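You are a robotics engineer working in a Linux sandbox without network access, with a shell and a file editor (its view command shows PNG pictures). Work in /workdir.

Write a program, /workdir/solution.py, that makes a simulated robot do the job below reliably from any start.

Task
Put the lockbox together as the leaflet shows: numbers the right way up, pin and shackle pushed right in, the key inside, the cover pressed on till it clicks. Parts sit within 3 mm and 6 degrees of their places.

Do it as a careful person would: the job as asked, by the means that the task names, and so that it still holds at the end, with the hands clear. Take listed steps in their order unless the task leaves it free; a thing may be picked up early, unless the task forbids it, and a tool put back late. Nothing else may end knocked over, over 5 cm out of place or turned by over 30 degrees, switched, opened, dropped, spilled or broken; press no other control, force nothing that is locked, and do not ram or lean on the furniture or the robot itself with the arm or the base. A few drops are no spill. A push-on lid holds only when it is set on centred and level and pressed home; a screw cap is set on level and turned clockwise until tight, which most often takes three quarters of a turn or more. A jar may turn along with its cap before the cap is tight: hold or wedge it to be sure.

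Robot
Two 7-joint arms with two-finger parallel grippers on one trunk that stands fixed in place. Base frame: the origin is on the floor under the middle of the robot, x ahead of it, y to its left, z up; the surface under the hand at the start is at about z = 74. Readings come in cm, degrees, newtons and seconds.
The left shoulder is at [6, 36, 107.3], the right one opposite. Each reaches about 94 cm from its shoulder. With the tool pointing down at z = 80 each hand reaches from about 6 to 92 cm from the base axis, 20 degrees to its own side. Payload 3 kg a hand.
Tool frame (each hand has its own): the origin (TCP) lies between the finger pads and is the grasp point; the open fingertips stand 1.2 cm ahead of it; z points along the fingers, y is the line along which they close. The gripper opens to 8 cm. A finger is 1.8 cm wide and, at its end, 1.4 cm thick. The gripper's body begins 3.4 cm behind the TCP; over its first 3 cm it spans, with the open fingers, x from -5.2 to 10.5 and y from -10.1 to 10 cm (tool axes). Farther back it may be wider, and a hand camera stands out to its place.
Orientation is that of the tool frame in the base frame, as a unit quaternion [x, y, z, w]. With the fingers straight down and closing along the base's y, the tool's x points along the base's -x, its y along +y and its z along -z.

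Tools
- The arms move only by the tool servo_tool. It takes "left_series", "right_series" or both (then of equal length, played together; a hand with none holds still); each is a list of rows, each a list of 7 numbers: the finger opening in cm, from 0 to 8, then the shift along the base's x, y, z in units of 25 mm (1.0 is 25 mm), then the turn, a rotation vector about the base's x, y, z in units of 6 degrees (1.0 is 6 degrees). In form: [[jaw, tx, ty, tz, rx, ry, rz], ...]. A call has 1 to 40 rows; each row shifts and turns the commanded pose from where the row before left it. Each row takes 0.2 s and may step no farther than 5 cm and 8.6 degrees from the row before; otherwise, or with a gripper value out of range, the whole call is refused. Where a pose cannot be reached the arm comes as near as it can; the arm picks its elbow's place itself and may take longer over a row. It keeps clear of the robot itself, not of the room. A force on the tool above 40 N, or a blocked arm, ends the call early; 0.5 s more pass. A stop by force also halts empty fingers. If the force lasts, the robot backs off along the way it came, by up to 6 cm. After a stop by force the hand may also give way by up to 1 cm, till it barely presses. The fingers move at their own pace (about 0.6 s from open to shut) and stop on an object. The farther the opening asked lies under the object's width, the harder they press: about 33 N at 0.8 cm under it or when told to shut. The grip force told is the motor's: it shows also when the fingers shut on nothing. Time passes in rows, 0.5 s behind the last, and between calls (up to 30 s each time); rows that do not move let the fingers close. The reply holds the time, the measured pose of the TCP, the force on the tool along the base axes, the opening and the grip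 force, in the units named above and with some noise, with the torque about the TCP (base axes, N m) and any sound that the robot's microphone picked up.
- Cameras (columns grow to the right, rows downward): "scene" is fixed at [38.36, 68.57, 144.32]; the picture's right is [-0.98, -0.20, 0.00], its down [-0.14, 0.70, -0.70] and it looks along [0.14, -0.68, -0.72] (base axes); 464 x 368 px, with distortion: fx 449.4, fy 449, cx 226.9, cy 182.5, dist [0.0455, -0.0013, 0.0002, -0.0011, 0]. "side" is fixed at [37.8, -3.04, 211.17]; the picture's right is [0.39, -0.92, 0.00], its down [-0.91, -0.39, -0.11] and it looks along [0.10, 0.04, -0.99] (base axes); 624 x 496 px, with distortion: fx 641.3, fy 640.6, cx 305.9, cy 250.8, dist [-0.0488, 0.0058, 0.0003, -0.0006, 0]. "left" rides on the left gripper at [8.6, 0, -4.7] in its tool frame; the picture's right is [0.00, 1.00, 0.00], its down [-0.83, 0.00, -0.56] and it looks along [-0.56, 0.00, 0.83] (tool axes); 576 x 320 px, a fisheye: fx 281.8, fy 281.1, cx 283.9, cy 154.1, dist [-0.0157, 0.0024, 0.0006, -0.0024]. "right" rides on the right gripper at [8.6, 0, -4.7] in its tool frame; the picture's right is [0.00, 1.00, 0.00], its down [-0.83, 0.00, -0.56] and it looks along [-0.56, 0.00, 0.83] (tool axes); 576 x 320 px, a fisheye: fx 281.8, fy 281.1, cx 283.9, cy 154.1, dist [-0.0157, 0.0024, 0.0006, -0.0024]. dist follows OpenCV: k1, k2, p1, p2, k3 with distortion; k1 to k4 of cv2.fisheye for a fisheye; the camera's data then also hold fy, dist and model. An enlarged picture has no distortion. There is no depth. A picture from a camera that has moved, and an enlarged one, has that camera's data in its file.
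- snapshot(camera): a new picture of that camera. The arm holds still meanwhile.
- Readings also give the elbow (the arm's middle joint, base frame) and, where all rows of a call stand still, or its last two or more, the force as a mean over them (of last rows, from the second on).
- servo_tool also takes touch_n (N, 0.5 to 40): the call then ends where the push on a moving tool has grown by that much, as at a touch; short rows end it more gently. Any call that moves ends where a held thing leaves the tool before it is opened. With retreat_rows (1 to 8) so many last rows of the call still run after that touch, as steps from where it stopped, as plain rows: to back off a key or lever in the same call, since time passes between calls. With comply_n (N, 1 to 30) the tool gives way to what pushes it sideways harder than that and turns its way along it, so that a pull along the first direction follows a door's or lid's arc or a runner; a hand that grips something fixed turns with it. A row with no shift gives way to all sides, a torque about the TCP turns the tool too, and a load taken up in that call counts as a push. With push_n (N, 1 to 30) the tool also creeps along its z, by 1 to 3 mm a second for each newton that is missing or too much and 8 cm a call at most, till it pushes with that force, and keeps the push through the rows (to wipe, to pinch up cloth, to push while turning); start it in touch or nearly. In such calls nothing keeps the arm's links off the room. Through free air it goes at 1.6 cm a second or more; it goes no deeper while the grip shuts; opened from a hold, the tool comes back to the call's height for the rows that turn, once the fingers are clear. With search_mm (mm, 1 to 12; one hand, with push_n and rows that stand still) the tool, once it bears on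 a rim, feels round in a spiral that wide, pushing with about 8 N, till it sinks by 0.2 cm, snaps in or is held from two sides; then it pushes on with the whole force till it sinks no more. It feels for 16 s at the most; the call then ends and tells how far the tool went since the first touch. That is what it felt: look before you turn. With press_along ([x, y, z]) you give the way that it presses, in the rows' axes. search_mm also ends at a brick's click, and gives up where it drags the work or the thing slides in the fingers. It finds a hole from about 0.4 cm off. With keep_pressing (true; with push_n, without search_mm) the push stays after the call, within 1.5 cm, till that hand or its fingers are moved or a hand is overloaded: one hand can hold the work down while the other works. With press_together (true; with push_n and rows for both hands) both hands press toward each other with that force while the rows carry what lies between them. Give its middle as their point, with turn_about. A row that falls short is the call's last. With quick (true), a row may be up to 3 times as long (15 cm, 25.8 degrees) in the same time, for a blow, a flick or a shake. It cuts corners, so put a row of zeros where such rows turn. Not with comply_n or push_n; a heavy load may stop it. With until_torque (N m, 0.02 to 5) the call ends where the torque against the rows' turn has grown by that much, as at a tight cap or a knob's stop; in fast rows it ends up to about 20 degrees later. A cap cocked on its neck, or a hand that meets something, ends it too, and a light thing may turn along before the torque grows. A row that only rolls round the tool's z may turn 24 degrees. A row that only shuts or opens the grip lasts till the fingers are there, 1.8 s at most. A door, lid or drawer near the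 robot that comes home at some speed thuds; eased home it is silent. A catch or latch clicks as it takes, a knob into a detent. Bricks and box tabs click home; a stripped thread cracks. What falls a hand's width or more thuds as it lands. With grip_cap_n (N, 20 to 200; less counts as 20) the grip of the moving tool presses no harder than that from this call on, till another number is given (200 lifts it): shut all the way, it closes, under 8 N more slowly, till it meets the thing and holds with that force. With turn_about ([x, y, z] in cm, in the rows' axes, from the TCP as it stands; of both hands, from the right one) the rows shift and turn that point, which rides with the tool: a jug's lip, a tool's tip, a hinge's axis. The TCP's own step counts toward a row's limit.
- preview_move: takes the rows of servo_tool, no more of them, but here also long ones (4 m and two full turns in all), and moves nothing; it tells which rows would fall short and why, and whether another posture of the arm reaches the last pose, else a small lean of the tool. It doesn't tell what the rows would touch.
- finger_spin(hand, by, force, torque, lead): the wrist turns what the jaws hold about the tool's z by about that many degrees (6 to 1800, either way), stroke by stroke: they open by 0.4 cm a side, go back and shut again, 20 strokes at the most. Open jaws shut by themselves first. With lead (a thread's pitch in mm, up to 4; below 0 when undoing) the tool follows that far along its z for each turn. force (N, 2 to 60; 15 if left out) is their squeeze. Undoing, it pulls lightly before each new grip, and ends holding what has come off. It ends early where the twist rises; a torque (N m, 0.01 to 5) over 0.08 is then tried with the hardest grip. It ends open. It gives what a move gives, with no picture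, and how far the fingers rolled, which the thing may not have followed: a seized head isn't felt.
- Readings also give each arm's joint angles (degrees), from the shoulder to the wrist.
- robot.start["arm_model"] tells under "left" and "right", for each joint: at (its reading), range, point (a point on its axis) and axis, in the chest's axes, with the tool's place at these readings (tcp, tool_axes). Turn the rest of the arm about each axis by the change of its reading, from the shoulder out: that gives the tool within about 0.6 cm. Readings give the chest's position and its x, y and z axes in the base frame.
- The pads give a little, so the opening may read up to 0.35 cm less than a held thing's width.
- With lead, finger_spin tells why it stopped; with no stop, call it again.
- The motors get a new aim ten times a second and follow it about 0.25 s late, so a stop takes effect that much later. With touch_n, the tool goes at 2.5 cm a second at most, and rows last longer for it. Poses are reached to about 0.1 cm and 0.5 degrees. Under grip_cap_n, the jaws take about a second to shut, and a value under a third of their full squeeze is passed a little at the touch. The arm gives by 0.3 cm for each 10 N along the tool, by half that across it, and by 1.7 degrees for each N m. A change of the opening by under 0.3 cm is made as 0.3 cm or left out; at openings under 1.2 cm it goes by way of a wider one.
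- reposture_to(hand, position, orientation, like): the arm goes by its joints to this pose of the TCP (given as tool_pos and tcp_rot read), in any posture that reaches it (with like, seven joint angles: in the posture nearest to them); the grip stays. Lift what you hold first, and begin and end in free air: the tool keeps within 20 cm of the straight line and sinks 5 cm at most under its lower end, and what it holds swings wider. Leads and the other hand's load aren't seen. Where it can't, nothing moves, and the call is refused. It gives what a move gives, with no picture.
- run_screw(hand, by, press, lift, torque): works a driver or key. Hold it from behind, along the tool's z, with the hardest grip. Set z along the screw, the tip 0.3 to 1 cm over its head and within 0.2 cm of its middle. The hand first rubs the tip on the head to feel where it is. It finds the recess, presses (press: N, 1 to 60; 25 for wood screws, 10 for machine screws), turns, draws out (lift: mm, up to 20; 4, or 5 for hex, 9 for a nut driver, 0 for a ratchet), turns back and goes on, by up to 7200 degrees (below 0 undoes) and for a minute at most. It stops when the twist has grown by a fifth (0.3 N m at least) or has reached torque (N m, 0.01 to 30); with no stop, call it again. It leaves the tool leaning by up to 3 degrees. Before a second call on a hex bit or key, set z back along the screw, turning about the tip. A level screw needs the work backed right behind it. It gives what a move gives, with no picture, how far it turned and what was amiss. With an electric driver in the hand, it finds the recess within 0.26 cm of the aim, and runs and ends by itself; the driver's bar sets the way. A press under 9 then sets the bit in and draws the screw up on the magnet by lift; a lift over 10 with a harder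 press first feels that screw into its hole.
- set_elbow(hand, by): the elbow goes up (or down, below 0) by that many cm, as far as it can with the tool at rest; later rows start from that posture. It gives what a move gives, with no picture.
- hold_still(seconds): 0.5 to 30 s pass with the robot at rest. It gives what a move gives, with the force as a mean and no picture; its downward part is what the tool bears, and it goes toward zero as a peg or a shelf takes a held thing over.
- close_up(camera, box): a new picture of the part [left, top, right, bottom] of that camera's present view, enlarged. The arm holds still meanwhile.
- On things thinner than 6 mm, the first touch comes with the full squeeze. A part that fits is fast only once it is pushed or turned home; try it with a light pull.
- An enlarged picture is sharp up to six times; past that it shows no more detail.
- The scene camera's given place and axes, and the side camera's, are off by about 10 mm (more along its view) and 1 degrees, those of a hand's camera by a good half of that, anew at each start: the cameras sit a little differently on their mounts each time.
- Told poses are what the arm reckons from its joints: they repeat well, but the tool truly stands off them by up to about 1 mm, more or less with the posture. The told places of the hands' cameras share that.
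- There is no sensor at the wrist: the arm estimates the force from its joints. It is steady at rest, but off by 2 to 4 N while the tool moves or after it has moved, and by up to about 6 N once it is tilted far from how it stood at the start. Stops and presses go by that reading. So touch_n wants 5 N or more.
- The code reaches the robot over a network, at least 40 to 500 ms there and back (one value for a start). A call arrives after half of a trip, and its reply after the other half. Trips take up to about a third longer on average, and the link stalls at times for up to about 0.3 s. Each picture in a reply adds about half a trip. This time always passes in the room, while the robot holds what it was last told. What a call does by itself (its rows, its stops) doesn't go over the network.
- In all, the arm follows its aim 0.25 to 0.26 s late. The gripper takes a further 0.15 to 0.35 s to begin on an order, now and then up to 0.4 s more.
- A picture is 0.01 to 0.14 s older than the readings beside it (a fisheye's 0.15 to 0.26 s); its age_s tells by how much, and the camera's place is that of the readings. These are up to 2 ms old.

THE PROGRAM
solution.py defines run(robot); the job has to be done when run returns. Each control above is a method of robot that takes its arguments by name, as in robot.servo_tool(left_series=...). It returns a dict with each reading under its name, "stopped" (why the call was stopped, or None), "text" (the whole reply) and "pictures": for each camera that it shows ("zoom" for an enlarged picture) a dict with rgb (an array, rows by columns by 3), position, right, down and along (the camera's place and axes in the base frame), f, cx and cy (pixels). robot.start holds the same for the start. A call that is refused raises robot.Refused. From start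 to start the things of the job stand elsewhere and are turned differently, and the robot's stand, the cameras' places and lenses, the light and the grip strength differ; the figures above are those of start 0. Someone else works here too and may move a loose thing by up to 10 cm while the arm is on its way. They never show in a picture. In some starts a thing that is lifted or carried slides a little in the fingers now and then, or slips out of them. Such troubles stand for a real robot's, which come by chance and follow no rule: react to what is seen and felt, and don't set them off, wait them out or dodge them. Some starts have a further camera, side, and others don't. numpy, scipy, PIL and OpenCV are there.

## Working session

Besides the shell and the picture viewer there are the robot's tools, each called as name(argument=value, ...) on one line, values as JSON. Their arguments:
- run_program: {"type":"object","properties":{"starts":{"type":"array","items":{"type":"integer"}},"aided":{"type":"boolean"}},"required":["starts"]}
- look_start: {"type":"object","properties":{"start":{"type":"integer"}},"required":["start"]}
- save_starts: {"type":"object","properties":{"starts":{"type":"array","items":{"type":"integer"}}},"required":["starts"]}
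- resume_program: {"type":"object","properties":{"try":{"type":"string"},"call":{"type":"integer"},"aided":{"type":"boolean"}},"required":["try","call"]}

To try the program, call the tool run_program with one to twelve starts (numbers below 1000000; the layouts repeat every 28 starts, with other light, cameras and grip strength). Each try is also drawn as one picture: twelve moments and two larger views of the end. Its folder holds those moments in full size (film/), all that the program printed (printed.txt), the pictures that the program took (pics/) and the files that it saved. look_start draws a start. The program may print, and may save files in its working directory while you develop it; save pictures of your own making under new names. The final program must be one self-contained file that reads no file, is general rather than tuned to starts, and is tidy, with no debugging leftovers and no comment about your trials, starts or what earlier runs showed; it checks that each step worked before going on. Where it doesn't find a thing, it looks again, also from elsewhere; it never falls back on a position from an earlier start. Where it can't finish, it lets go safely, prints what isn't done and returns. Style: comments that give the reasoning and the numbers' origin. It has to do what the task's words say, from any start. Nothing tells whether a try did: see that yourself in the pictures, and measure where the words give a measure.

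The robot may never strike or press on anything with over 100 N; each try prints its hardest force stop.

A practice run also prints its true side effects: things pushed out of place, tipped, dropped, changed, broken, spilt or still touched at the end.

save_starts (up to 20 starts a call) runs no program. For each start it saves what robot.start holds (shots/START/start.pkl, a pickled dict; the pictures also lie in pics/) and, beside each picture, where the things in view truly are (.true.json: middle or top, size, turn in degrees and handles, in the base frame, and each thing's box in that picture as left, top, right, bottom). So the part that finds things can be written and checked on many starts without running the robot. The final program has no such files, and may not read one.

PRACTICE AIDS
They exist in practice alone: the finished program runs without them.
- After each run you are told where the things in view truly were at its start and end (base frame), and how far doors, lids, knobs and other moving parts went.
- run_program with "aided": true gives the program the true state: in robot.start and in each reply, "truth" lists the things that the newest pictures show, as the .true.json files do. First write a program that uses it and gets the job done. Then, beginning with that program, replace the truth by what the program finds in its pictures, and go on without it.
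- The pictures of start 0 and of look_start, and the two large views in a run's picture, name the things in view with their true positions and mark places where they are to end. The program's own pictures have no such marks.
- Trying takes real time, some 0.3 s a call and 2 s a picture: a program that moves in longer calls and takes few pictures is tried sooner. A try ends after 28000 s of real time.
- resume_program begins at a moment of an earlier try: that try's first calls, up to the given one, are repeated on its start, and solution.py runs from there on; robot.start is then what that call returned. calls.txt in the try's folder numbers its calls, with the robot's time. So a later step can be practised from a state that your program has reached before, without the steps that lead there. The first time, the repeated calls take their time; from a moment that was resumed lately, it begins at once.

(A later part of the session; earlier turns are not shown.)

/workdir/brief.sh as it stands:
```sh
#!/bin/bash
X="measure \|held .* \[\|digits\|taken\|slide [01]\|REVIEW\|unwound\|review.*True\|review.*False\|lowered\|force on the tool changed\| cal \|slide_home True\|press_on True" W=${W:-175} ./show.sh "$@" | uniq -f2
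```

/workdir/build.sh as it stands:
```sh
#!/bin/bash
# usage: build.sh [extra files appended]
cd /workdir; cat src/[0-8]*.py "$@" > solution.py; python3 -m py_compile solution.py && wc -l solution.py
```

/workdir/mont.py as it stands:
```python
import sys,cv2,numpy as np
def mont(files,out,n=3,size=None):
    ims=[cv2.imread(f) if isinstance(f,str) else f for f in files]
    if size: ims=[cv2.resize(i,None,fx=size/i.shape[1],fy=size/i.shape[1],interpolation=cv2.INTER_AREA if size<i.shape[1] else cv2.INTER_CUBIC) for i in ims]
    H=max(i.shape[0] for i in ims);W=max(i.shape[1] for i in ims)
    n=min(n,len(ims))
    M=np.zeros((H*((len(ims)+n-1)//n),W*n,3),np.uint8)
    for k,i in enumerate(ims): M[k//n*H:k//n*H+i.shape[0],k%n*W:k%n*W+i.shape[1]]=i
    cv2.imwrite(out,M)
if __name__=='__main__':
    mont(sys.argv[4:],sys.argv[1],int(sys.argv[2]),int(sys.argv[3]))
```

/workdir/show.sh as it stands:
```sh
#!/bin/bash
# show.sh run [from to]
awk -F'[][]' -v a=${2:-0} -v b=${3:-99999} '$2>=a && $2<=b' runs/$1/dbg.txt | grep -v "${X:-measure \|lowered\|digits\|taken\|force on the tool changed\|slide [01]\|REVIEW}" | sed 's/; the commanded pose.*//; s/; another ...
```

run_program(starts=[0,4,21,32,37,49], aided=true)

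```text
start 0: the program ran to its end; ended at 357 s after 252 calls; force stops 1, the hardest at 40 N; side effects: lockbox wheel1 on the floor; picture: runs/060_start0/film.png
truly, at the start (base frame, cm): lockbox case middle [60.7, 0.2, 75.9], turned 89.0 degrees; number wheel middle [49.8, -18.0, 75.5], turned -166.0 degrees; number wheel middle [44.5, -7.4, 75.5], turned -142.0 degrees; number wheel middle [57.9, 15.0, 75.5], turned -71.0 degrees; axle pin middle [59.7, -18.5, 75.5], turned -91.0 degrees; steel shackle middle [76.9, -18.9, 76.2], turned -68.0 degrees; door key middle [45.2, 4.3, 74.5], turned 174.0 degrees; lockbox cover middle [53.1, 33.0, 76.2], turned -178.0 degrees; cover rest block middle [54.1, 27.2, 75.2], turned -91.0 degrees; leaflet middle [85.3, 12.0, 87.3], turned -89.0 degrees; wheel holder middle [62.6, -14.4, 74.8], turned -91.0 degrees; shackle block middle [75.6, -19.4, 74.9], turned -68.0 degrees
truly, at the end (base frame, cm): lockbox case middle [36.0, -5.9, 75.9], turned -9.0 degrees; number wheel middle [49.8, -18.0, 75.5], turned -166.0 degrees; number wheel middle [-222.3, 64.0, 1.5], turned 55.0 degrees; number wheel middle [34.3, -5.4, 76.9], turned -9.0 degrees; axle pin middle [59.7, -18.5, 75.5], turned -91.0 degrees; steel shackle middle [76.9, -18.9, 76.2], turned -68.0 degrees; door key middle [45.2, 4.3, 74.5], turned 174.0 degrees; lockbox cover middle [53.1, 33.0, 76.2], turned -178.0 degrees; wheel holder middle [62.6, -14.4, 74.8], turned -91.0 degrees; cover rest block middle [54.1, 27.2, 75.2], turned -91.0 degrees; shackle block middle [75.6, -19.4, 74.9], turned -68.0 degrees
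the left hand has lost what it held; looking again
not done: wheel 2, wheel 3, pin, shackle, key, cover

start 4: the program ran to its end; ended at 238 s after 163 calls; force stops 0; side effects: none; picture: runs/060_start4/film.png
truly, at the start (base frame, cm): lockbox case middle [40.5, -6.0, 75.9], turned 37.0 degrees; number wheel middle [64.5, 6.1, 75.5], turned -132.0 degrees; number wheel middle [43.6, -21.0, 75.5], turned -7.0 degrees; number wheel middle [53.6, -27.7, 75.5], turned 116.0 degrees; axle pin middle [52.9, -16.3, 75.5], turned -82.0 degrees; steel shackle middle [70.7, -8.3, 76.2], turned -91.0 degrees; door key middle [45.3, 14.4, 74.5], turned -152.0 degrees; lockbox cover middle [63.2, 24.6, 76.5], turned 8.0 degrees; leaflet middle [89.1, 2.1, 87.3], turned -87.0 degrees; cover rest block middle [67.7, 26.8, 75.2], turned -96.0 degrees; wheel holder middle [55.2, -11.8, 74.8], turned -82.0 degrees; shackle block middle [69.3, -8.3, 74.9], turned -91.0 degrees
truly, at the end (base frame, cm): lockbox case middle [40.5, -6.0, 75.9], turned 37.0 degrees; number wheel middle [41.8, -4.7, 76.9], turned 37.0 degrees; number wheel middle [43.6, -21.0, 75.5], turned -7.0 degrees; number wheel middle [38.9, -6.9, 76.9], turned 37.0 degrees; axle pin middle [52.9, -16.3, 75.5], turned -82.0 degrees; steel shackle middle [70.7, -8.3, 76.2], turned -91.0 degrees; door key middle [45.3, 14.4, 74.5], turned -152.0 degrees; lockbox cover middle [63.2, 24.6, 76.5], turned 8.0 degrees; wheel holder middle [55.2, -11.8, 74.8], turned -82.0 degrees; shackle block middle [69.3, -8.3, 74.9], turned -91.0 degrees
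not done: wheel 2, wheel 3, pin, shackle, key, cover

start 21: the program ran to its end; ended at 596 s after 444 calls; force stops 0; side effects: none; picture: runs/060_start21/film.png
truly, at the start (base frame, cm): lockbox case middle [60.6, -7.0, 75.9], turned 103.0 degrees; number wheel middle [76.3, 7.0, 75.5], turned -135.0 degrees; number wheel middle [74.0, -3.6, 75.5], turned -120.0 degrees; number wheel middle [50.2, -21.9, 75.5], turned 152.0 degrees; axle pin middle [64.4, -32.8, 75.5], turned -86.0 degrees; steel shackle middle [83.4, -14.7, 76.2], turned -57.0 degrees; door key middle [66.4, 5.1, 74.5], turned -31.0 degrees; lockbox cover middle [75.5, 29.2, 75.2], turned 85.0 degrees; cover rest block middle [72.0, 19.0, 75.2], turned -90.0 degrees; wheel holder middle [66.9, -28.5, 74.8], turned -86.0 degrees; shackle block middle [82.3, -15.5, 74.9], turned -57.0 degrees; leaflet middle [103.1, 2.2, 87.3], turned -98.0 degrees
truly, at the end (base frame, cm): lockbox case middle [60.6, -7.0, 75.9], turned 103.0 degrees; number wheel middle [60.4, -7.0, 76.9], turned 103.0 degrees; number wheel middle [60.8, -8.8, 76.9], turned 103.0 degrees; number wheel middle [63.0, -8.7, 79.0], turned 103.0 degrees; axle pin middle [64.4, -32.8, 75.5], turned -86.0 degrees; steel shackle middle [83.4, -14.7, 76.2], turned -57.0 degrees; door key middle [66.4, 5.1, 74.5], turned -31.0 degrees; lockbox cover middle [75.5, 29.2, 75.2], turned 85.0 degrees; wheel holder middle [66.9, -28.5, 74.8], turned -86.0 degrees; shackle block middle [82.3, -15.5, 74.9], turned -57.0 degrees; cover rest block middle [72.0, 19.0, 75.2], turned -90.0 degrees; leaflet middle [103.1, 2.2, 87.3], turned -98.0 degrees
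the right hand has lost what it held; looking again
the right hand has lost what it held; looking again
not done: wheel 3, pin, shackle, key, cover

start 32: the program ran to its end; ended at 172 s after 121 calls; force stops 0; side effects: none; picture: runs/060_start32/film.png
truly, at the start (base frame, cm): lockbox case middle [40.5, -6.0, 75.9], turned 37.0 degrees; number wheel middle [64.5, 6.1, 75.5], turned -132.0 degrees; number wheel middle [43.6, -21.0, 75.5], turned -7.0 degrees; number wheel middle [53.6, -27.7, 75.5], turned 116.0 degrees; axle pin middle [52.9, -16.3, 75.5], turned -82.0 degrees; steel shackle middle [70.7, -8.3, 76.2], turned -91.0 degrees; door key middle [45.3, 14.4, 74.5], turned -152.0 degrees; lockbox cover middle [63.2, 24.6, 76.5], turned 8.0 degrees; cover rest block middle [67.7, 26.8, 75.2], turned -96.0 degrees; wheel holder middle [55.2, -11.8, 74.8], turned -82.0 degrees; shackle block middle [69.3, -8.3, 74.9], turned -91.0 degrees; leaflet middle [89.1, 2.1, 87.3], turned -87.0 degrees
truly, at the end (base frame, cm): lockbox case middle [40.5, -6.0, 75.9], turned 37.0 degrees; number wheel middle [64.5, 6.1, 75.5], turned -132.0 degrees; number wheel middle [43.6, -21.0, 75.5], turned -7.0 degrees; number wheel middle [40.4, -5.8, 76.8], turned 37.0 degrees; axle pin middle [52.9, -16.3, 75.5], turned -82.0 degrees; steel shackle middle [70.7, -8.3, 76.2], turned -91.0 degrees; door key middle [45.3, 14.4, 74.5], turned -152.0 degrees; lockbox cover middle [63.2, 24.6, 76.5], turned 8.0 degrees; wheel holder middle [55.2, -11.8, 74.8], turned -82.0 degrees; shackle block middle [69.3, -8.3, 74.9], turned -91.0 degrees
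not done: wheel 1, wheel 2, wheel 3, pin, shackle, key, cover

start 37: the program ran to its end; ended at 450 s after 296 calls; force stops 0; side effects: none; picture: runs/060_start37/film.png
truly, at the start (base frame, cm): lockbox case middle [49.8, 3.1, 75.9], turned -104.0 degrees; number wheel middle [65.1, 9.8, 75.5], turned -151.0 degrees; number wheel middle [68.9, 4.3, 75.5], turned 138.0 degrees; number wheel middle [67.7, -0.5, 75.5], turned 130.0 degrees; axle pin middle [56.4, -29.6, 74.5], turned -13.0 degrees; steel shackle middle [74.2, -13.0, 76.2], turned -87.0 degrees; door key middle [54.7, 17.2, 74.5], turned -65.0 degrees; lockbox cover middle [54.6, 23.6, 76.3], turned -34.0 degrees; cover rest block middle [56.1, 29.8, 75.2], turned -101.0 degrees; wheel holder middle [61.0, -15.0, 74.8], turned -90.0 degrees; shackle block middle [72.9, -13.0, 74.9], turned -87.0 degrees
truly, at the end (base frame, cm): lockbox case middle [44.0, 0.0, 75.9], turned -59.0 degrees; number wheel middle [43.2, 1.7, 76.9], turned -59.0 degrees; number wheel middle [44.1, 0.2, 76.9], turned -59.0 degrees; number wheel middle [45.0, -1.0, 77.4], turned -59.0 degrees; axle pin middle [56.4, -29.6, 74.5], turned -13.0 degrees; steel shackle middle [74.2, -13.0, 76.2], turned -87.0 degrees; door key middle [54.7, 17.2, 74.5], turned -65.0 degrees; lockbox cover middle [54.6, 23.6, 76.3], turned -34.0 degrees; wheel holder middle [61.0, -15.0, 74.8], turned -90.0 degrees; shackle block middle [72.9, -13.0, 74.9], turned -87.0 degrees; cover rest block middle [56.1, 29.8, 75.2], turned -101.0 degrees
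the left hand has lost what it held; looking again
not done: wheel 3, pin, shackle, key, cover

start 49: the program ran to its end; ended at 158 s after 117 calls; force stops 0; side effects: none; picture: runs/060_start49/film.png
truly, at the start (base frame, cm): lockbox case middle [60.6, -7.0, 75.9], turned 103.0 degrees; number wheel middle [76.3, 7.0, 75.5], turned -135.0 degrees; number wheel middle [74.0, -3.6, 75.5], turned -120.0 degrees; number wheel middle [50.2, -21.9, 75.5], turned 152.0 degrees; axle pin middle [64.4, -32.8, 75.5], turned -86.0 degrees; steel shackle middle [83.4, -14.7, 76.2], turned -57.0 degrees; door key middle [66.4, 5.1, 74.5], turned -31.0 degrees; lockbox cover middle [75.5, 29.2, 75.2], turned 85.0 degrees; cover rest block middle [72.0, 19.0, 75.2], turned -90.0 degrees; wheel holder middle [66.9, -28.5, 74.8], turned -86.0 degrees
truly, at the end (base frame, cm): lockbox case middle [60.6, -7.0, 75.9], turned 103.0 degrees; number wheel middle [76.3, 7.0, 75.5], turned -135.0 degrees; number wheel middle [74.0, -3.6, 75.5], turned -120.0 degrees; number wheel middle [59.9, -7.3, 77.0], turned -169.0 degrees; axle pin middle [64.4, -32.8, 75.5], turned -86.0 degrees; steel shackle middle [83.4, -14.7, 76.2], turned -57.0 degrees; door key middle [66.4, 5.1, 74.5], turned -31.0 degrees; lockbox cover middle [75.5, 29.2, 75.2], turned 85.0 degrees; wheel holder middle [66.9, -28.5, 74.8], turned -86.0 degrees; shackle block middle [82.3, -15.5, 74.9], turned -57.0 degrees; cover rest block middle [72.0, 19.0, 75.2], turned -90.0 degrees; leaflet middle [103.1, 2.2, 87.3], turned -98.0 degrees
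not done: wheel 1, wheel 2, wheel 3, pin, shackle, key, cover
```

```bash
cd /workdir && grep -h "DROP" runs/060*/dbg.txt; ./brief.sh 060_start0 | cut -c1-250 | tail -12; grep -B6 -A3 "40 N" runs/060_start0/dbg.txt | cut -c1-200; python3 mont.py v/a.png 3 420 $(for s in 0 21 37 49 4 32; do ls runs/060_start$s/n*_drop.jpg | head -1; done)
```

```text
[252] 357s DROP wheel 2 x -2.6 [-1.8  0.2 -0.9] yaw 0 tilt 6;
[444] 596s DROP wheel 3 x -2.2 [ 0.   0.2 -1. ] yaw 0 tilt 6; [-1.8  0.2 -1. ] yaw 0 tilt 3; [-2.2 -2.   1.1] yaw 0 tilt 179;
[121] 172s DROP wheel 1 x 0.2 [ 0.2  0.2 -1. ] yaw 0 tilt 35;
[296] 450s DROP wheel 3 x 2.6 [-1.8  0.2 -0.9] yaw 0 tilt 1; [-0.1  0.2 -0.9] yaw 0 tilt 6; [ 1.4  0.3 -0.4] yaw 0 tilt 18;
[163] 238s DROP wheel 2 x 1.9 [ 1.8  0.2 -0.9] yaw 0 tilt 18; [-1.8  0.2 -0.9] yaw 0 tilt 4;
[117] 158s DROP wheel 1 x 2.7 [ 0.   0.8 -0.9] yaw 88 tilt 90;
[96] 141s !! the left hand has lost what it held; looking again
[148] 195s SURVEY case(58.7 0.1 80) cover(53.1 33.0 -177) key(45.4 4.4 173) pin(59.8 -18.4 -90) shackle(77.2 -18.9 -68) wheel(44.6 -7.4 36) wheel(58.0 15.0 108) wheel(49.8 -18
[148] 195s PLAN wheel 1 : case at [58.7  0.1] 80, left arm, cost 0.7 (grip 0 lean 0) -> [36. -6.] -9
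[170] 241s    stop stopped in row 18 (left hand): the force on the tool passed its limit at 40 N (the readings are from after the stop)
[172] 248s PLAN wheel 1 : wheel at [58. 15.] 108, left arm, cost 0.1 (grip 0 lean 0) 
[177] 255s PLAN wheel 1 : wheel at [57.9 14.9] -71, left arm, cost 0.1 (grip 0 lean 0) 
[204] 290s PLAN wheel 2 : wheel at [44.6 -7.4] 36, left arm, cost 0.1 (grip 0 lean 0) 
[209] 296s PLAN wheel 2 : wheel at [44.6 -7.4] -142, left arm, cost 0.1 (grip 0 lean 0) 
[229] 322s    stop  ['heard: thud, thud']
[252] 357s DROP wheel 2 x -2.6 [-1.8  0.2 -0.9] yaw 0 tilt 6;
[252] 357s !! not done: wheel 2, wheel 3, pin, shackle, key, cover
[252] 357s real 200s pics 44
[148] 195s SURVEY case(58.7 0.1 80) cover(53.1 33.0 -177) key(45.4 4.4 173) pin(59.8 -18.4 -90) shackle(77.2 -18.9 -68) wheel(44.6 -7.4 36) wheel(58.0 15.0 108) wheel(49.8 -18.1 12)
[148] 195s PLAN wheel 1 : case at [58.7  0.1] 80, left arm, cost 0.7 (grip 0 lean 0) -> [36. -6.] -9
[153] 221s   measure case 1.00 [-0.04  0.13  0.06 -0.03]
[157] 224s   measure case 0.99 [-0.02  0.01  0.07  0.08]
[161] 230s   lowered [0.04 0.08 0.01] [-0.8 -1.4  0.1] rows left None
[165] 235s   taken, width 7.8
[170] 241s    stop stopped in row 18 (left hand): the force on the tool passed its limit at 40 N (the readings are from after the stop); the commanded pose is now the measured one []
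[170] 245s   lowered [0.04 0.08 0.14] [-2.2 -0.4 -8.5] rows left None
[172] 248s PLAN wheel 1 : wheel at [58. 15.] 108, left arm, cost 0.1 (grip 0 lean 0) 
[177] 255s   measure wheel 1.00 [-0.    0.09  0.01 -0.19]
```

View /workdir/v/a.png

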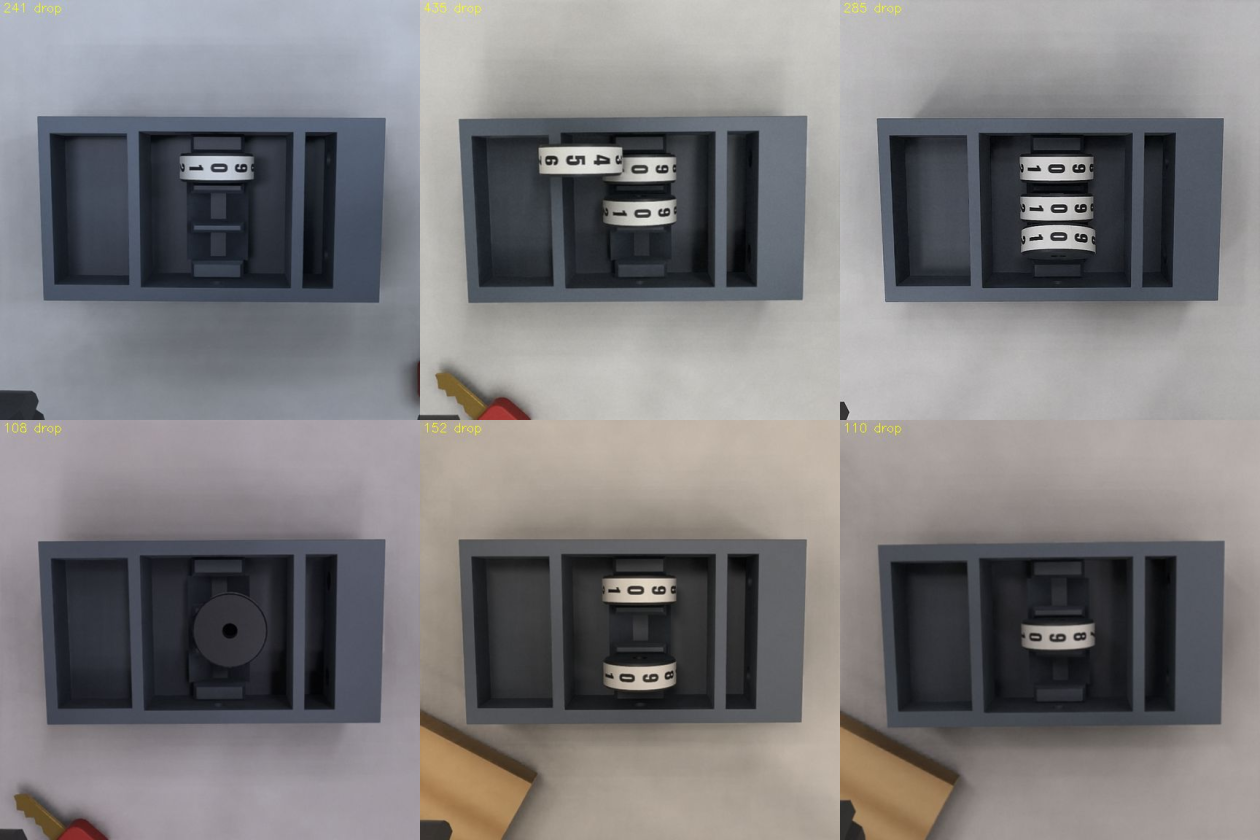

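```bash
cd /workdir && ./build.sh dbg.py
```

```text
2280 solution.py
```

run_program(starts=[206,207,208,209,210,211])

```text
start 206: the program ran to its end; ended at 569 s after 426 calls; force stops 0; side effects: none; picture: runs/061_start206/film.png
truly, at the start (base frame, cm): lockbox case middle [42.7, -19.1, 75.9], turned 169.0 degrees; number wheel middle [57.5, -5.9, 75.5], turned -169.0 degrees; number wheel middle [49.9, -5.9, 75.5], turned -13.0 degrees; number wheel middle [50.9, -11.3, 75.5], turned -133.0 degrees; axle pin middle [32.3, -28.4, 74.5], turned 95.0 degrees; steel shackle middle [73.5, -14.8, 76.2], turned -92.0 degrees; door key middle [63.7, 10.0, 74.5], turned -35.0 degrees; lockbox cover middle [52.1, 20.9, 76.5], turned -100.0 degrees; wheel holder middle [56.0, -25.0, 74.8], turned -90.0 degrees; cover rest block middle [52.1, 20.9, 75.2], turned -100.0 degrees; shackle block middle [72.1, -14.7, 74.9], turned -92.0 degrees; leaflet middle [93.1, -5.6, 87.3], turned -84.0 degrees
truly, at the end (base frame, cm): lockbox case middle [43.6, -0.2, 75.9], turned -41.0 degrees; number wheel middle [42.3, 1.1, 76.8], turned -41.0 degrees; number wheel middle [45.1, -1.3, 76.9], turned -41.0 degrees; number wheel middle [43.7, 0.0, 76.8], turned -41.0 degrees; axle pin middle [44.4, -0.7, 76.9], turned -41.0 degrees; steel shackle middle [49.2, 6.1, 76.0], turned -41.0 degrees; door key middle [40.2, -4.1, 76.5], turned -41.0 degrees; lockbox cover middle [43.6, -0.2, 77.9], turned -41.0 degrees; wheel holder middle [56.0, -25.0, 74.8], turned -90.0 degrees; cover rest block middle [52.1, 20.9, 75.2], turned -100.0 degrees
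the lockbox is together

start 207: the program ran to its end; ended at 1172 s after 716 calls; force stops 0; side effects: none; picture: runs/061_start207/film.png
truly, at the start (base frame, cm): lockbox case middle [58.7, 9.5, 75.9], turned -26.0 degrees; number wheel middle [68.9, 3.6, 75.5], turned 136.0 degrees; number wheel middle [73.8, 5.8, 75.5], turned 117.0 degrees; number wheel middle [78.7, -22.6, 75.5], turned 48.0 degrees; axle pin middle [46.8, -5.2, 74.5], turned -74.0 degrees; steel shackle middle [75.6, -11.3, 76.2], turned -96.0 degrees; door key middle [60.4, 24.2, 74.5], turned 171.0 degrees; lockbox cover middle [78.3, 31.1, 76.2], turned -45.0 degrees; wheel holder middle [61.0, -10.0, 74.8], turned -90.0 degrees; shackle block middle [74.2, -11.2, 74.9], turned -96.0 degrees; cover rest block middle [74.6, 36.0, 75.2], turned -77.0 degrees; leaflet middle [98.8, 2.6, 87.3], turned -90.0 degrees
truly, at the end (base frame, cm): lockbox case middle [43.8, 12.2, 75.9], turned -28.0 degrees; number wheel middle [43.9, 12.4, 76.8], turned -28.0 degrees; number wheel middle [45.4, 11.6, 76.8], turned -28.0 degrees; number wheel middle [42.3, 13.2, 76.8], turned -28.0 degrees; axle pin middle [44.7, 12.0, 76.9], turned -28.0 degrees; steel shackle middle [47.8, 19.6, 76.0], turned -28.0 degrees; door key middle [41.3, 7.7, 76.5], turned -28.0 degrees; lockbox cover middle [43.8, 12.2, 77.9], turned -28.0 degrees
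the left hand has lost what it held; looking again
the key isn't where it was seen; looking again
the left hand has lost what it held; looking again
the lockbox is together

start 208: the program ran to its end; ended at 1133 s after 865 calls; force stops 0; side effects: none; picture: runs/061_start208/film.png
truly, at the start (base frame, cm): lockbox case middle [69.7, 14.8, 75.9], turned -4.0 degrees; number wheel middle [82.4, 25.5, 75.5], turned 152.0 degrees; number wheel middle [83.3, 17.7, 75.5], turned 180.0 degrees; number wheel middle [52.3, 13.9, 75.5], turned -4.0 degrees; axle pin middle [56.6, -15.1, 74.5], turned -112.0 degrees; steel shackle middle [79.2, -7.9, 76.2], turned -61.0 degrees; door key middle [50.8, 32.9, 74.5], turned 176.0 degrees; lockbox cover middle [64.1, 33.3, 75.9], turned 50.0 degrees; wheel holder middle [66.0, -5.0, 74.8], turned -90.0 degrees; shackle block middle [78.1, -8.6, 74.9], turned -61.0 degrees; cover rest block middle [72.0, 39.0, 75.2], turned -90.0 degrees
truly, at the end (base frame, cm): lockbox case middle [62.0, 12.1, 75.9], turned 0.0 degrees; number wheel middle [82.4, 25.5, 75.5], turned 152.0 degrees; number wheel middle [83.3, 17.7, 75.5], turned 180.0 degrees; number wheel middle [52.3, 13.9, 75.5], turned -4.0 degrees; axle pin middle [56.6, -15.1, 74.5], turned -112.0 degrees; steel shackle middle [79.2, -7.9, 76.2], turned -61.0 degrees; door key middle [50.8, 32.9, 74.5], turned 176.0 degrees; lockbox cover middle [64.1, 33.3, 75.9], turned 50.0 degrees
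the case isn't where it was seen; looking again
the case isn't where it was seen; looking again
the case isn't where it was seen; looking again
the case isn't where it was seen; looking again
the case isn't where it was seen; looking again
the case is nowhere that a hand could take it
not done: wheel 1, wheel 2, wheel 3, pin, shackle, key, cover

start 209: the program ran to its end; ended at 1063 s after 759 calls; force stops 0; side effects: none; picture: runs/061_start209/film.png
truly, at the start (base frame, cm): lockbox case middle [68.3, -3.0, 75.9], turned -90.0 degrees; number wheel middle [58.7, -12.7, 75.5], turned 133.0 degrees; number wheel middle [57.0, -2.3, 75.5], turned 152.0 degrees; number wheel middle [56.2, -7.4, 75.5], turned 60.0 degrees; axle pin middle [53.6, -36.8, 74.5], turned -8.0 degrees; steel shackle middle [77.2, -21.5, 76.2], turned -75.0 degrees; door key middle [49.9, 0.3, 74.5], turned -60.0 degrees; lockbox cover middle [53.0, 20.0, 76.5], turned -108.0 degrees; cover rest block middle [53.0, 20.0, 75.2], turned -108.0 degrees; wheel holder middle [56.0, -25.0, 74.8], turned -90.0 degrees; leaflet middle [94.2, 0.5, 87.3], turned -92.0 degrees; shackle block middle [76.0, -21.8, 74.9], turned -75.0 degrees
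truly, at the end (base frame, cm): lockbox case middle [39.9, 0.0, 75.9], turned -153.0 degrees; number wheel middle [41.6, 0.6, 76.8], turned -153.0 degrees; number wheel middle [38.4, -1.0, 76.8], turned -153.0 degrees; number wheel middle [40.0, -0.2, 76.8], turned -153.0 degrees; axle pin middle [39.2, -0.6, 76.9], turned -153.0 degrees; steel shackle middle [43.8, -7.5, 76.0], turned -153.0 degrees; door key middle [37.6, 4.5, 76.5], turned -153.0 degrees; lockbox cover middle [39.9, 0.0, 77.9], turned -153.0 degrees; wheel holder middle [56.0, -25.0, 74.8], turned -90.0 degrees; cover rest block middle [53.0, 20.0, 75.2], turned -108.0 degrees
the case isn't where it was seen; looking again
the right hand has lost what it held; looking again
the left hand has lost what it held; looking again
the right hand has lost what it held; looking again
the lockbox is together

start 210: the program ran to its end; ended at 676 s after 458 calls; force stops 0; side effects: none; picture: runs/061_start210/film.png
truly, at the start (base frame, cm): lockbox case middle [71.4, 4.9, 75.9], turned -110.0 degrees; number wheel middle [85.4, 8.1, 75.5], turned 78.0 degrees; number wheel middle [55.1, 7.1, 75.5], turned -100.0 degrees; number wheel middle [78.4, -27.1, 75.5], turned 180.0 degrees; axle pin middle [57.5, -19.7, 74.5], turned -125.0 degrees; steel shackle middle [84.7, -13.0, 76.2], turned -97.0 degrees; door key middle [67.3, 19.8, 74.5], turned -35.0 degrees; lockbox cover middle [81.0, 26.0, 76.4], turned -125.0 degrees; cover rest block middle [84.0, 20.0, 75.2], turned -108.0 degrees; wheel holder middle [71.0, -15.0, 74.8], turned -90.0 degrees; shackle block middle [83.4, -12.9, 74.9], turned -97.0 degrees
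truly, at the end (base frame, cm): lockbox case middle [44.2, 0.5, 75.9], turned -155.0 degrees; number wheel middle [42.7, -0.4, 76.8], turned -155.0 degrees; number wheel middle [45.9, 1.1, 76.8], turned -155.0 degrees; number wheel middle [44.4, 0.4, 76.9], turned -155.0 degrees; axle pin middle [43.5, 0.0, 76.9], turned -155.0 degrees; steel shackle middle [47.8, -7.1, 76.0], turned -155.0 degrees; door key middle [42.2, 5.2, 76.5], turned -155.0 degrees; lockbox cover middle [44.2, 0.5, 77.9], turned -155.0 degrees
the lockbox is together

start 211: the program ran to its end; ended at 1455 s after 834 calls; force stops 0; side effects: none; picture: runs/061_start211/film.png
truly, at the start (base frame, cm): lockbox case middle [44.2, -6.4, 75.9], turned -151.0 degrees; number wheel middle [79.3, -3.7, 75.5], turned -167.0 degrees; number wheel middle [66.6, 7.4, 75.5], turned -121.0 degrees; number wheel middle [65.7, -7.7, 75.5], turned 153.0 degrees; axle pin middle [45.8, -25.4, 74.5], turned -137.0 degrees; steel shackle middle [77.1, -20.9, 76.2], turned -96.0 degrees; door key middle [52.7, 11.8, 74.5], turned -135.0 degrees; lockbox cover middle [59.3, 23.7, 76.4], turned 65.0 degrees; cover rest block middle [55.3, 26.2, 75.2], turned -111.0 degrees; wheel holder middle [61.0, -20.0, 74.8], turned -90.0 degrees; shackle block middle [75.7, -20.7, 74.9], turned -96.0 degrees; leaflet middle [97.3, 3.6, 87.3], turned -95.0 degrees
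truly, at the end (base frame, cm): lockbox case middle [44.0, -0.2, 75.9], turned 29.0 degrees; number wheel middle [45.5, 0.9, 76.8], turned 29.0 degrees; number wheel middle [42.4, -0.9, 76.8], turned 29.0 degrees; number wheel middle [44.0, 0.0, 76.8], turned 29.0 degrees; axle pin middle [44.7, 0.4, 76.9], turned 30.0 degrees; steel shackle middle [39.9, 7.2, 76.0], turned 29.0 degrees; door key middle [46.6, -4.5, 76.5], turned 29.0 degrees; lockbox cover middle [44.0, -0.2, 77.9], turned 29.0 degrees; cover rest block middle [55.3, 26.2, 75.2], turned -111.0 degrees
the right hand has lost what it held; looking again
the right hand has lost what it held; looking again
the left hand has lost what it held; looking again
the lockbox is together
```

```bash
cd /workdir; X=digits W=230 ./show.sh 061_start208 | head -40; ls runs/061_start208/n*.jpg | head -12; python3 mont.py v/a.png 3 420 $(ls runs/061_start208/n*_case.jpg | head -6)
```

```text
[12] 11s cal left 0.22 [-1.5  -1.43 -0.21  0.01  0.    0.09]
[22] 19s cal left 0.33 [ 0.3   1.51 -0.07 -0.    0.09  0.08]
[35] 30s cal right 0.99 [ 0.02 -0.21  0.32  0.24 -0.39  0.02]
[87] 106s    stop stopped in row 15 (right hand): the force on the tool changed by as much as was asked; the []
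[90] 112s table 74.010 [-1.1 -1.1 -1.3]
[90] 112s SURVEY case(71.6 14.6 -4) cover(64.5 34.2 49) key(54.0 34.1 175) pin(56.5 -15.2 -111) shackle(79.5 -7.8 -60) wheel(86.7 17.4 0) wheel(85.7 26.0 153) wheel(55.3 13.4 -4)
[90] 112s PLAN wheel 1 : case at [71.6 14.6] -4, left arm, cost 4.3 (grip 0 lean 0) -> [44.  0.] -139
[99] 154s   measure case 0.00 [-0.27 -0.32  0.    7.35]
[99] 154s   measure case 0.00 [-0.33 -0.74  0.    0.  ]
[99] 154s   measure case 0.00 [-0.29  0.16  0.    3.  ]
[99] 154s   measure case 0.00 [-0.42  0.77  0.   -1.5 ]
[99] 154s   measure case 0.00 [-0.48 -0.73  0.   -3.  ]
[99] 154s   measure case 0.00 [-0.43  0.47  0.   -1.5 ]
[99] 154s !! the case isn't where it was seen; looking again
[109] 164s cal left 0.35 [-1.53 -1.51 -0.16 -0.01 -0.24 -0.5 ]
[119] 172s cal left 0.35 [-1.53 -1.51 -0.16 -0.01 -0.24 -0.5 ]
[167] 219s SURVEY case(60.0 11.5 0) cover(61.4 31.9 50) key(50.9 31.7 176) pin(56.6 -15.1 -111) shackle(79.5 -7.8 -60) wheel(83.2 15.4 0) wheel(82.9 17.2 1) wheel(82.1 23.7 152)
[167] 219s PLAN wheel 1 : case at [60.  11.5] 0, left arm, cost 4.1 (grip 0 lean 0) -> [44.  0.] -134
[176] 260s   measure case 0.36 [ 0.5   0.55  0.05 -0.05]
[176] 260s   measure case 0.26 [-0.16  0.7  -0.01  1.51]
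[176] 260s   measure case 0.33 [ 0.01 -0.27 -0.08  0.01]
[176] 260s   measure case 0.36 [ 0.01 -0.36 -0.09  0.  ]
[176] 260s   measure case 0.33 [-0.    0.76  0.01  0.01]
[176] 260s   measure case 0.32 [ 0.01 -0.17 -0.04 -0.03]
[176] 260s !! the case isn't where it was seen; looking again
[186] 270s cal left 0.35 [-1.53 -1.51 -0.16 -0.01 -0.24 -0.5 ]
[196] 278s cal left 0.35 [-1.53 -1.51 -0.16 -0.01 -0.24 -0.5 ]
[248] 334s SURVEY case(60.0 8.4 -179) cover(61.7 32.1 49) key(50.8 32.5 176) pin(56.6 -15.0 -111) shackle(76.4 -9.5 119) wheel(83.1 16.1 178) wheel(80.7 24.9 152) wheel(55.5 5.0 1)
[248] 334s PLAN wheel 1 : case at [60.   8.4] -179, left arm, cost 1.2 (grip 0 lean 0) -> [44.  0.] -134
[257] 376s   measure case 0.22 [-1.01  1.11 -0.07 -1.46]
[257] 376s   measure case 0.18 [-0.64  0.46  0.01  1.11]
[257] 376s   measure case 0.20 [-0.41 -0.04  0.09  2.63]
[257] 376s   measure case 0.26 [-0.56 -0.35  0.12  1.13]
[257] 376s   measure case 0.17 [-0.03 -0.86  0.01 -0.52]
[257] 376s   measure case 0.18 [0.31 0.58 0.28 1.33]
[257] 376s !! the case isn't where it was seen; looking again
[267] 386s cal left 0.35 [-1.53 -1.51 -0.16 -0.01 -0.24 -0.5 ]
[277] 393s cal left 0.35 [-1.53 -1.51 -0.16 -0.01 -0.24 -0.5 ]
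[330] 450s SURVEY case(60.0 10.0 0) cover(61.5 32.0 50) key(50.8 32.1 175) pin(56.5 -15.2 -111) shackle(76.1 -9.7 119) wheel(83.2 15.7 178) wheel(82.0 24.1 152) wheel(52.2 13.8 -2)
[330] 450s PLAN wheel 1 : case at [60. 10.] 0, left arm, cost 2.1 (grip 0 lean 0) -> [44.  0.] -134
runs/061_start208/n099_case.jpg
runs/061_start208/n176_case.jpg
runs/061_start208/n257_case.jpg
runs/061_start208/n339_case.jpg
runs/061_start208/n426_case.jpg
```

View /workdir/v/a.png

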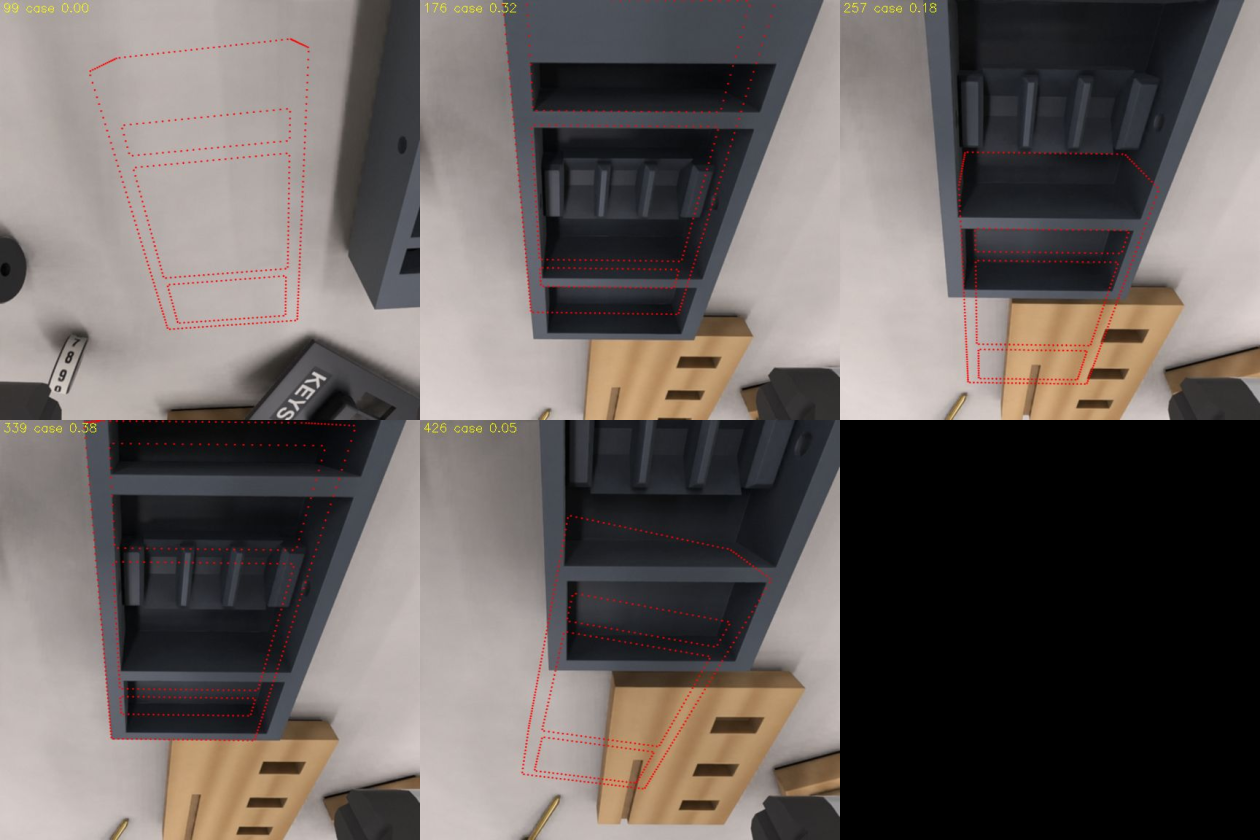

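```bash
cd /workdir && ls runs/061_start208/pics | head -30 | tr '\n' ' '; python3 mont.py v/a.png 4 320 $(ls runs/061_start208/pics/*_zoom.png | sort -t/ -k4 -n | head -12); grep -h " cal " runs/0[4-6]*/dbg.txt | awk '{print $5}' | sort -n | uniq -c | head -20; cat src/20_view.py
```

```text
000_left.json 000_left.png 000_right.json 000_right.png 000_scene.json 000_scene.png 000_side.json 000_side.png 009_zoom.json 009_zoom.png 010_zoom.json 010_zoom.png 013_zoom.json 013_zoom.png 014_zoom.json 014_zoom.png 021_zoom.json 021_zoom.png 022_zoom.json 022_zoom.png 024_zoom.json 024_zoom.png 025_zoom.json 025_zoom.png 035_zoom.json 035_zoom.png 036_zoom.json 036_zoom.png 039_zoom.json 039_zoom.png       1 0.22
      1 0.33
     10 0.35
      1 0.88
      3 0.91
      2 0.93
      3 0.94
      1 0.95
      3 0.96
      6 0.97
      6 0.98
     16 0.99
    108 1.00


# ---------------------------------------------------------------------------
# Pictures, and fitting a part's edges to them
# ---------------------------------------------------------------------------

class View:
    """An enlarged (hence undistorted) picture, the pose of the tool, and that of the camera on the tool."""

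    def __init__(self, picture, tool, mount):
        self.rgb = picture["rgb"]
        self.f, self.centre = picture["f"], np.array([picture["cx"], picture["cy"]])
        self.tool, self.camera = tool, tool @ mount
        self.channels = {}

    @property
    def eye(self):
        return self.camera[:3, 3]

    def project(self, points):
        seen = carry(inverse(self.camera), points)
        return seen[..., :2] / np.maximum(seen[..., 2:], 1e-3) * self.f + self.centre

    def rays(self, pixels):
        flat = (np.asarray(pixels, float) - self.centre) / self.f
        return unit(np.concatenate([flat, np.ones_like(flat[..., :1])], -1) @ self.camera[:3, :3].T)

    def on_level(self, pixels, z):
        rays = self.rays(pixels)
        return self.eye + rays * ((z - self.eye[2]) / rays[..., 2:])

    def channel(self, name):
        """A picture in which the part is dark. Logarithms make a step independent of the light."""
        if name not in self.channels:
            logs = np.log(cv2.GaussianBlur(self.rgb.astype(np.float32), (0, 0), 0.9) + 20)
            self.channels[name] = logs @ np.float32(CHANNELS[name])
        return self.channels[name]

    def slopes(self, name, sigma):
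        """A channel's slopes, downward and across, after a blur of about sigma pixels."""
        sigma = 1.2 ** round(math.log(max(sigma, 1.0), 1.2))
        if (name, sigma) not in self.channels:
            self.channels[name, sigma] = np.gradient(cv2.GaussianBlur(self.channel(name), (0, 0), sigma) * sigma)
        return self.channels[name, sigma]

    def holds(self, pixels):
        u, v = pixels[..., 0], pixels[..., 1]
        return (u >= 0) & (v >= 0) & (u <= self.rgb.shape[1] - 1) & (v <= self.rgb.shape[0] - 1)

    def sample(self, image, pixels):
        return ndimage.map_coordinates(image, [pixels[..., 1], pixels[..., 0]], order=1, cval=np.nan)


# Weights of log red, green and blue.
CHANNELS = {"grey": (1 / 3, 1 / 3, 1 / 3), "slate": (1.3, 0.0, -0.3), "brass": (-0.4, -0.6, 1.0),
            "steel": (1.0, 0.0, -1.0), "warm": (-1.0, 0.0, 1.0), "red": (-1.0, 1.0, 0.0)}

# Samples of a part's edges: points, their tangents, and vectors toward the darker side
# (zero where either side may be the darker one).
Edges = namedtuple("Edges", "points along inward")


def join(*edges):
    return Edges(*(np.concatenate(column) for column in zip(*edges)))


def select(edges, keep):
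    return Edges(*(column[keep] for column in edges))


def either_way(edges):
    return edges._replace(inward=0 * edges.inward)


def line(a, b, inward, spacing=0.25):
    a, b = np.array(a, float), np.array(b, float)
    length = np.linalg.norm(b - a)
    # The ends are left out: the picture is blurred round a corner.
    margin = min(0.12 / length, 0.2)
    shares = np.linspace(margin, 1 - margin, max(3, int(length / spacing)))[:, None]
    ones = np.ones_like(shares)
    return Edges(a + shares * (b - a), ones * (b - a) / length, ones * np.asarray(inward, float))


def opening(x0, x1, y0, y1, z, dark=1.0):
    """The rim of a rectangular opening in a level face."""
    return join(line((x0, y0, z), (x1, y0, z), Y * dark), line((x0, y1, z), (x1, y1, z), -Y * dark),
                line((x0, y0, z), (x0, y1, z), X * dark), line((x1, y0, z), (x1, y1, z), -X * dark))


def box_outline(low, high, eye):
    """The edges of a dark box at which a face that the eye sees meets one that it doesn't."""
    corners = np.array([low, high], float)
    seen = np.array([eye < corners[0], eye > corners[1]])
    found = []
    for k in range(3):
        i, j = (k + 1) % 3, (k + 2) % 3
        for side_i, side_j in np.ndindex(2, 2):
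            if seen[side_i, i] != seen[side_j, j]:
                ends = corners.copy()
                ends[:, i], ends[:, j] = corners[side_i, i], corners[side_j, j]
                found.append(line(*ends, corners.mean(0) - ends.mean(0)))
    return join(*found)


def rod_outline(axis, along, radius, eye, dark=1.0):
    """Both outlines of a round rod, given points on its axis and its direction there."""
    along = np.broadcast_to(along, axis.shape)
    sight = eye - axis
    sight -= along * (sight * along).sum(1, keepdims=True)
    lean = radius / np.linalg.norm(sight, axis=1, keepdims=True)
    sides = [unit(sight) * lean + sign * np.cross(along, unit(sight)) * np.sqrt(1 - lean ** 2)
             for sign in (1, -1)]
    return join(*(Edges(axis + radius * side, along, -side * dark) for side in sides))


def ring(x, radius, count=48):
    """A circle round the x axis; inward points to its middle."""
    angle = np.linspace(0, 2 * np.pi, count, endpoint=False)[:, None]
    out = np.cos(angle) * Y + np.sin(angle) * Z
    return Edges(x * X + radius * out, np.cross(X, out), -out)


def placed(T, edges):
    return Edges(carry(T, edges.points), edges.along @ T[:3, :3].T, edges.inward @ T[:3, :3].T)


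def facing(edges, eye):
    """How squarely the eye looks at the outer side of each edge, from -1 to 1."""
    return -(unit(eye - edges.points) * edges.inward).sum(1)


def behind_box(points, eye, low, high):
    """Which points a box hides from the eye."""
    way = eye - points
    way = np.where(abs(way) < 1e-9, 1e-9, way)
    a, b = (np.asarray(low) - points) / way, (np.asarray(high) - points) / way
    enter, leave = np.minimum(a, b).max(-1), np.maximum(a, b).min(-1)
    return (enter < leave) & (leave > 0) & (enter < 1)


Trace = namedtuple("Trace", "points pixels normals signed")


def trace(model, T, view, screens):
    """Where a model's visible edges lie in a view; screens are posed boxes that hide things."""
    edges = model(carry(inverse(T), view.eye))
    points = carry(T, edges.points)
    shown = np.ones(len(points), bool)
    for S, low, high in screens:
        shown &= ~behind_box(carry(inverse(S), points), carry(inverse(S), view.eye), low, high)
    edges, points = select(edges, shown), points[shown]
    pixels = view.project(points)
    normals = unit(view.project(carry(T, edges.points + 0.01 * edges.along)) - pixels)[:, ::-1] * (1, -1)
    darker = (normals * (view.project(carry(T, edges.points + 0.01 * edges.inward)) - pixels)).sum(1)
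    return Trace(points, pixels, normals * np.where(darker > 0, -1, 1)[:, None], edges.inward.any(1))


def find_edges(view, channel, traced, reach):
    """For each traced point: how many pixels along its normal the best edge lies, and its slope."""
    steps = np.arange(-reach - 2, reach + 3)
    tangents = traced.normals[:, ::-1] * (1, -1)
    grid = (traced.pixels[:, None, None] + traced.normals[:, None, None] * steps[:, None, None]
            + tangents[:, None, None] * np.array([-3, -1.5, 0, 1.5, 3])[:, None])
    profile = view.sample(view.channel(channel), grid).mean(2)
    slope = (profile[:, 2:] - profile[:, :-2]) / 2
    inside = np.isfinite(slope).all(1)
    slope = np.nan_to_num(np.where(traced.signed[:, None], slope, abs(slope)))
    a, b, c = slope[:, :-2], slope[:, 1:-1], slope[:, 2:]
    # The root keeps a strong edge farther off from outbidding a clear one close by.
    merit = np.sqrt(np.maximum(b, 0)) * ((b >= a) & (b >= c)) * (1 - 0.6 * (steps[2:-2] / reach) ** 2)
    rows, best = np.arange(len(merit)), merit.argmax(1)
    a, b, c = a[rows, best], b[rows, best], c[rows, best]
    offset = steps[2:-2][best] + np.clip(0.5 * (a - c) / np.minimum(a - 2 * b + c, -1e-9), -0.5, 0.5)
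    return offset, np.where(merit[rows, best] > 0, b, 0), inside


FAINTEST_EDGE = 0.012  # slope of the log picture per pixel; the grain stays under half of this

Fit = namedtuple("Fit", "T score")


def best_fit(fits):
    return max(fits, key=lambda found: found.score)


def fit(models, T, views, spread, channel="grey", reach=0.3, screens=(), prior=None):
    """Moves a part's pose T till its edges lie on those of the views.

    models gives the part's edges for an eye (one for all views, or one each). spread tells how far
    the part may be from the prior, along and about its own axes. reach (cm) is how far off an edge
    is looked for at first. The score is the share of the edges in view that were found in place.
    """
    models = models if isinstance(models, list) else [models] * len(views)
    prior = T if prior is None else prior
    stiffness = np.diag(1 / np.asarray(spread, float) ** 2)
    for share in (1, 1, 0.7, 0.5, 0.3, 0.15, 0, 0):
        rows, misses, trusts, widths, count, near = [], [], [], [], 0, 1.5
        for model, view in zip(models, views):
            traced = trace(model, T, view, screens)
            seen = carry(inverse(view.camera), traced.points)
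            if not len(seen):
                continue
            scale = view.f / max(np.median(seen[:, 2]), 1)
            near = max(near, 0.035 * scale)  # the shapes are known to about a third of a millimetre
            pixels = int(np.clip(share * reach * scale, max(3, 0.035 * scale + 1), 60))
            offset, slope, inside = find_edges(view, channel, traced, pixels)
            # How an edge's pixel moves along its normal when its point moves, in the part's axes.
            pull = np.c_[traced.normals, -(traced.normals * seen[:, :2]).sum(1) / seen[:, 2]]
            pull = (pull * view.f / seen[:, 2:]) @ (inverse(T) @ view.camera)[:3, :3].T
            lever = np.cross(carry(inverse(T), traced.points), pull) * math.radians(1)
            good = inside & (slope > FAINTEST_EDGE)
            count += inside.sum()
            rows.append(np.c_[pull, lever][good])
            misses.append(offset[good])
            trusts.append(np.minimum(slope[good] / (3 * FAINTEST_EDGE), 1))
            widths.append(np.full(good.sum(), pixels / 3))
        if count < 12:
            return Fit(T, 0.0)
        rows, misses, trusts, widths = (np.concatenate(v) for v in (rows, misses, trusts, widths))
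        step, away = np.zeros(6), as_six(inverse(prior) @ T)
        for _ in range(6):
            weights = trusts / (1 + ((misses - rows @ step) / widths) ** 2) ** 2 / (2 * widths) ** 2
            information = rows.T @ (rows * weights[:, None]) + stiffness
            step = np.linalg.solve(information, rows.T @ (misses * weights) - stiffness @ away)
        T = T @ as_pose(step)
        score = (abs(misses - rows @ step) < near).sum() / count
    return Fit(T, score)


def merits(models, T, views, moves, channel="grey", blur=0.15, screens=()):
    """For each pose T @ move: how well the part's edges meet the blurred edges of the views (-1 to 1)."""
    models = models if isinstance(models, list) else [models] * len(views)
    merit = np.zeros(len(moves))
    for model, view in zip(models, views):
        traced = trace(model, T, view, screens)
        keep = slice(None, None, 1 + len(traced.points) // 120)
        own = carry(inverse(T), traced.points[keep])
        own = np.float32(np.c_[own, np.ones(len(own))].T)
        down, across = view.slopes(channel, blur * view.f / np.linalg.norm(view.eye - T[:3, 3]))
        normals, (height, width) = np.float32(traced.normals[keep]), down.shape
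        lens = np.c_[np.diag([view.f, view.f, 1])[:, :2], (*view.centre, 1), np.zeros(3)]
        projections = np.float32(lens @ inverse(view.camera) @ T @ moves)
        for first in range(0, len(moves), 1000):
            u, v, depth = projections[first:first + 1000].transpose(1, 0, 2) @ own
            u, v = (np.rint(w / np.maximum(depth, 0.1)).astype(np.int32) for w in (u, v))
            inside = (u >= 0) & (v >= 0) & (u < width) & (v < height)
            index = (v * width + u) * inside
            slope = across.take(index) * normals[:, 0] + down.take(index) * normals[:, 1]
            slope = np.where(traced.signed[keep], slope, abs(slope))
            # Saturating the slope counts edges rather than their contrast.
            merit[first:first + 1000] += (np.tanh(slope / 0.12) * inside).sum(1) / max(own.shape[1], 1)
    return merit / len(views)


def search(models, T, views, moves, channel="grey", blur=0.15, screens=()):
    merit = merits(models, T, views, moves, channel, blur, screens)
    return Fit(T @ moves[merit.argmax()], merit.max())


def grid(*ranges):
    """All poses with each of the six numbers taken from its range, given as (half width, step)."""
    axes = [np.arange(-round(r[0] / r[1]), round(r[0] / r[1]) + 1) * r[1] if r else [0] for r in ranges]
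    six = np.stack(np.meshgrid(*axes, indexing="ij"), -1).reshape(-1, 6).astype(float)
    moves = np.tile(np.eye(4), (len(six), 1, 1))
    moves[:, :3, :3] = Rotation.from_rotvec(six[:, 3:], degrees=True).as_matrix()
    moves[:, :3, 3] = six[:, :3]
    return moves
```

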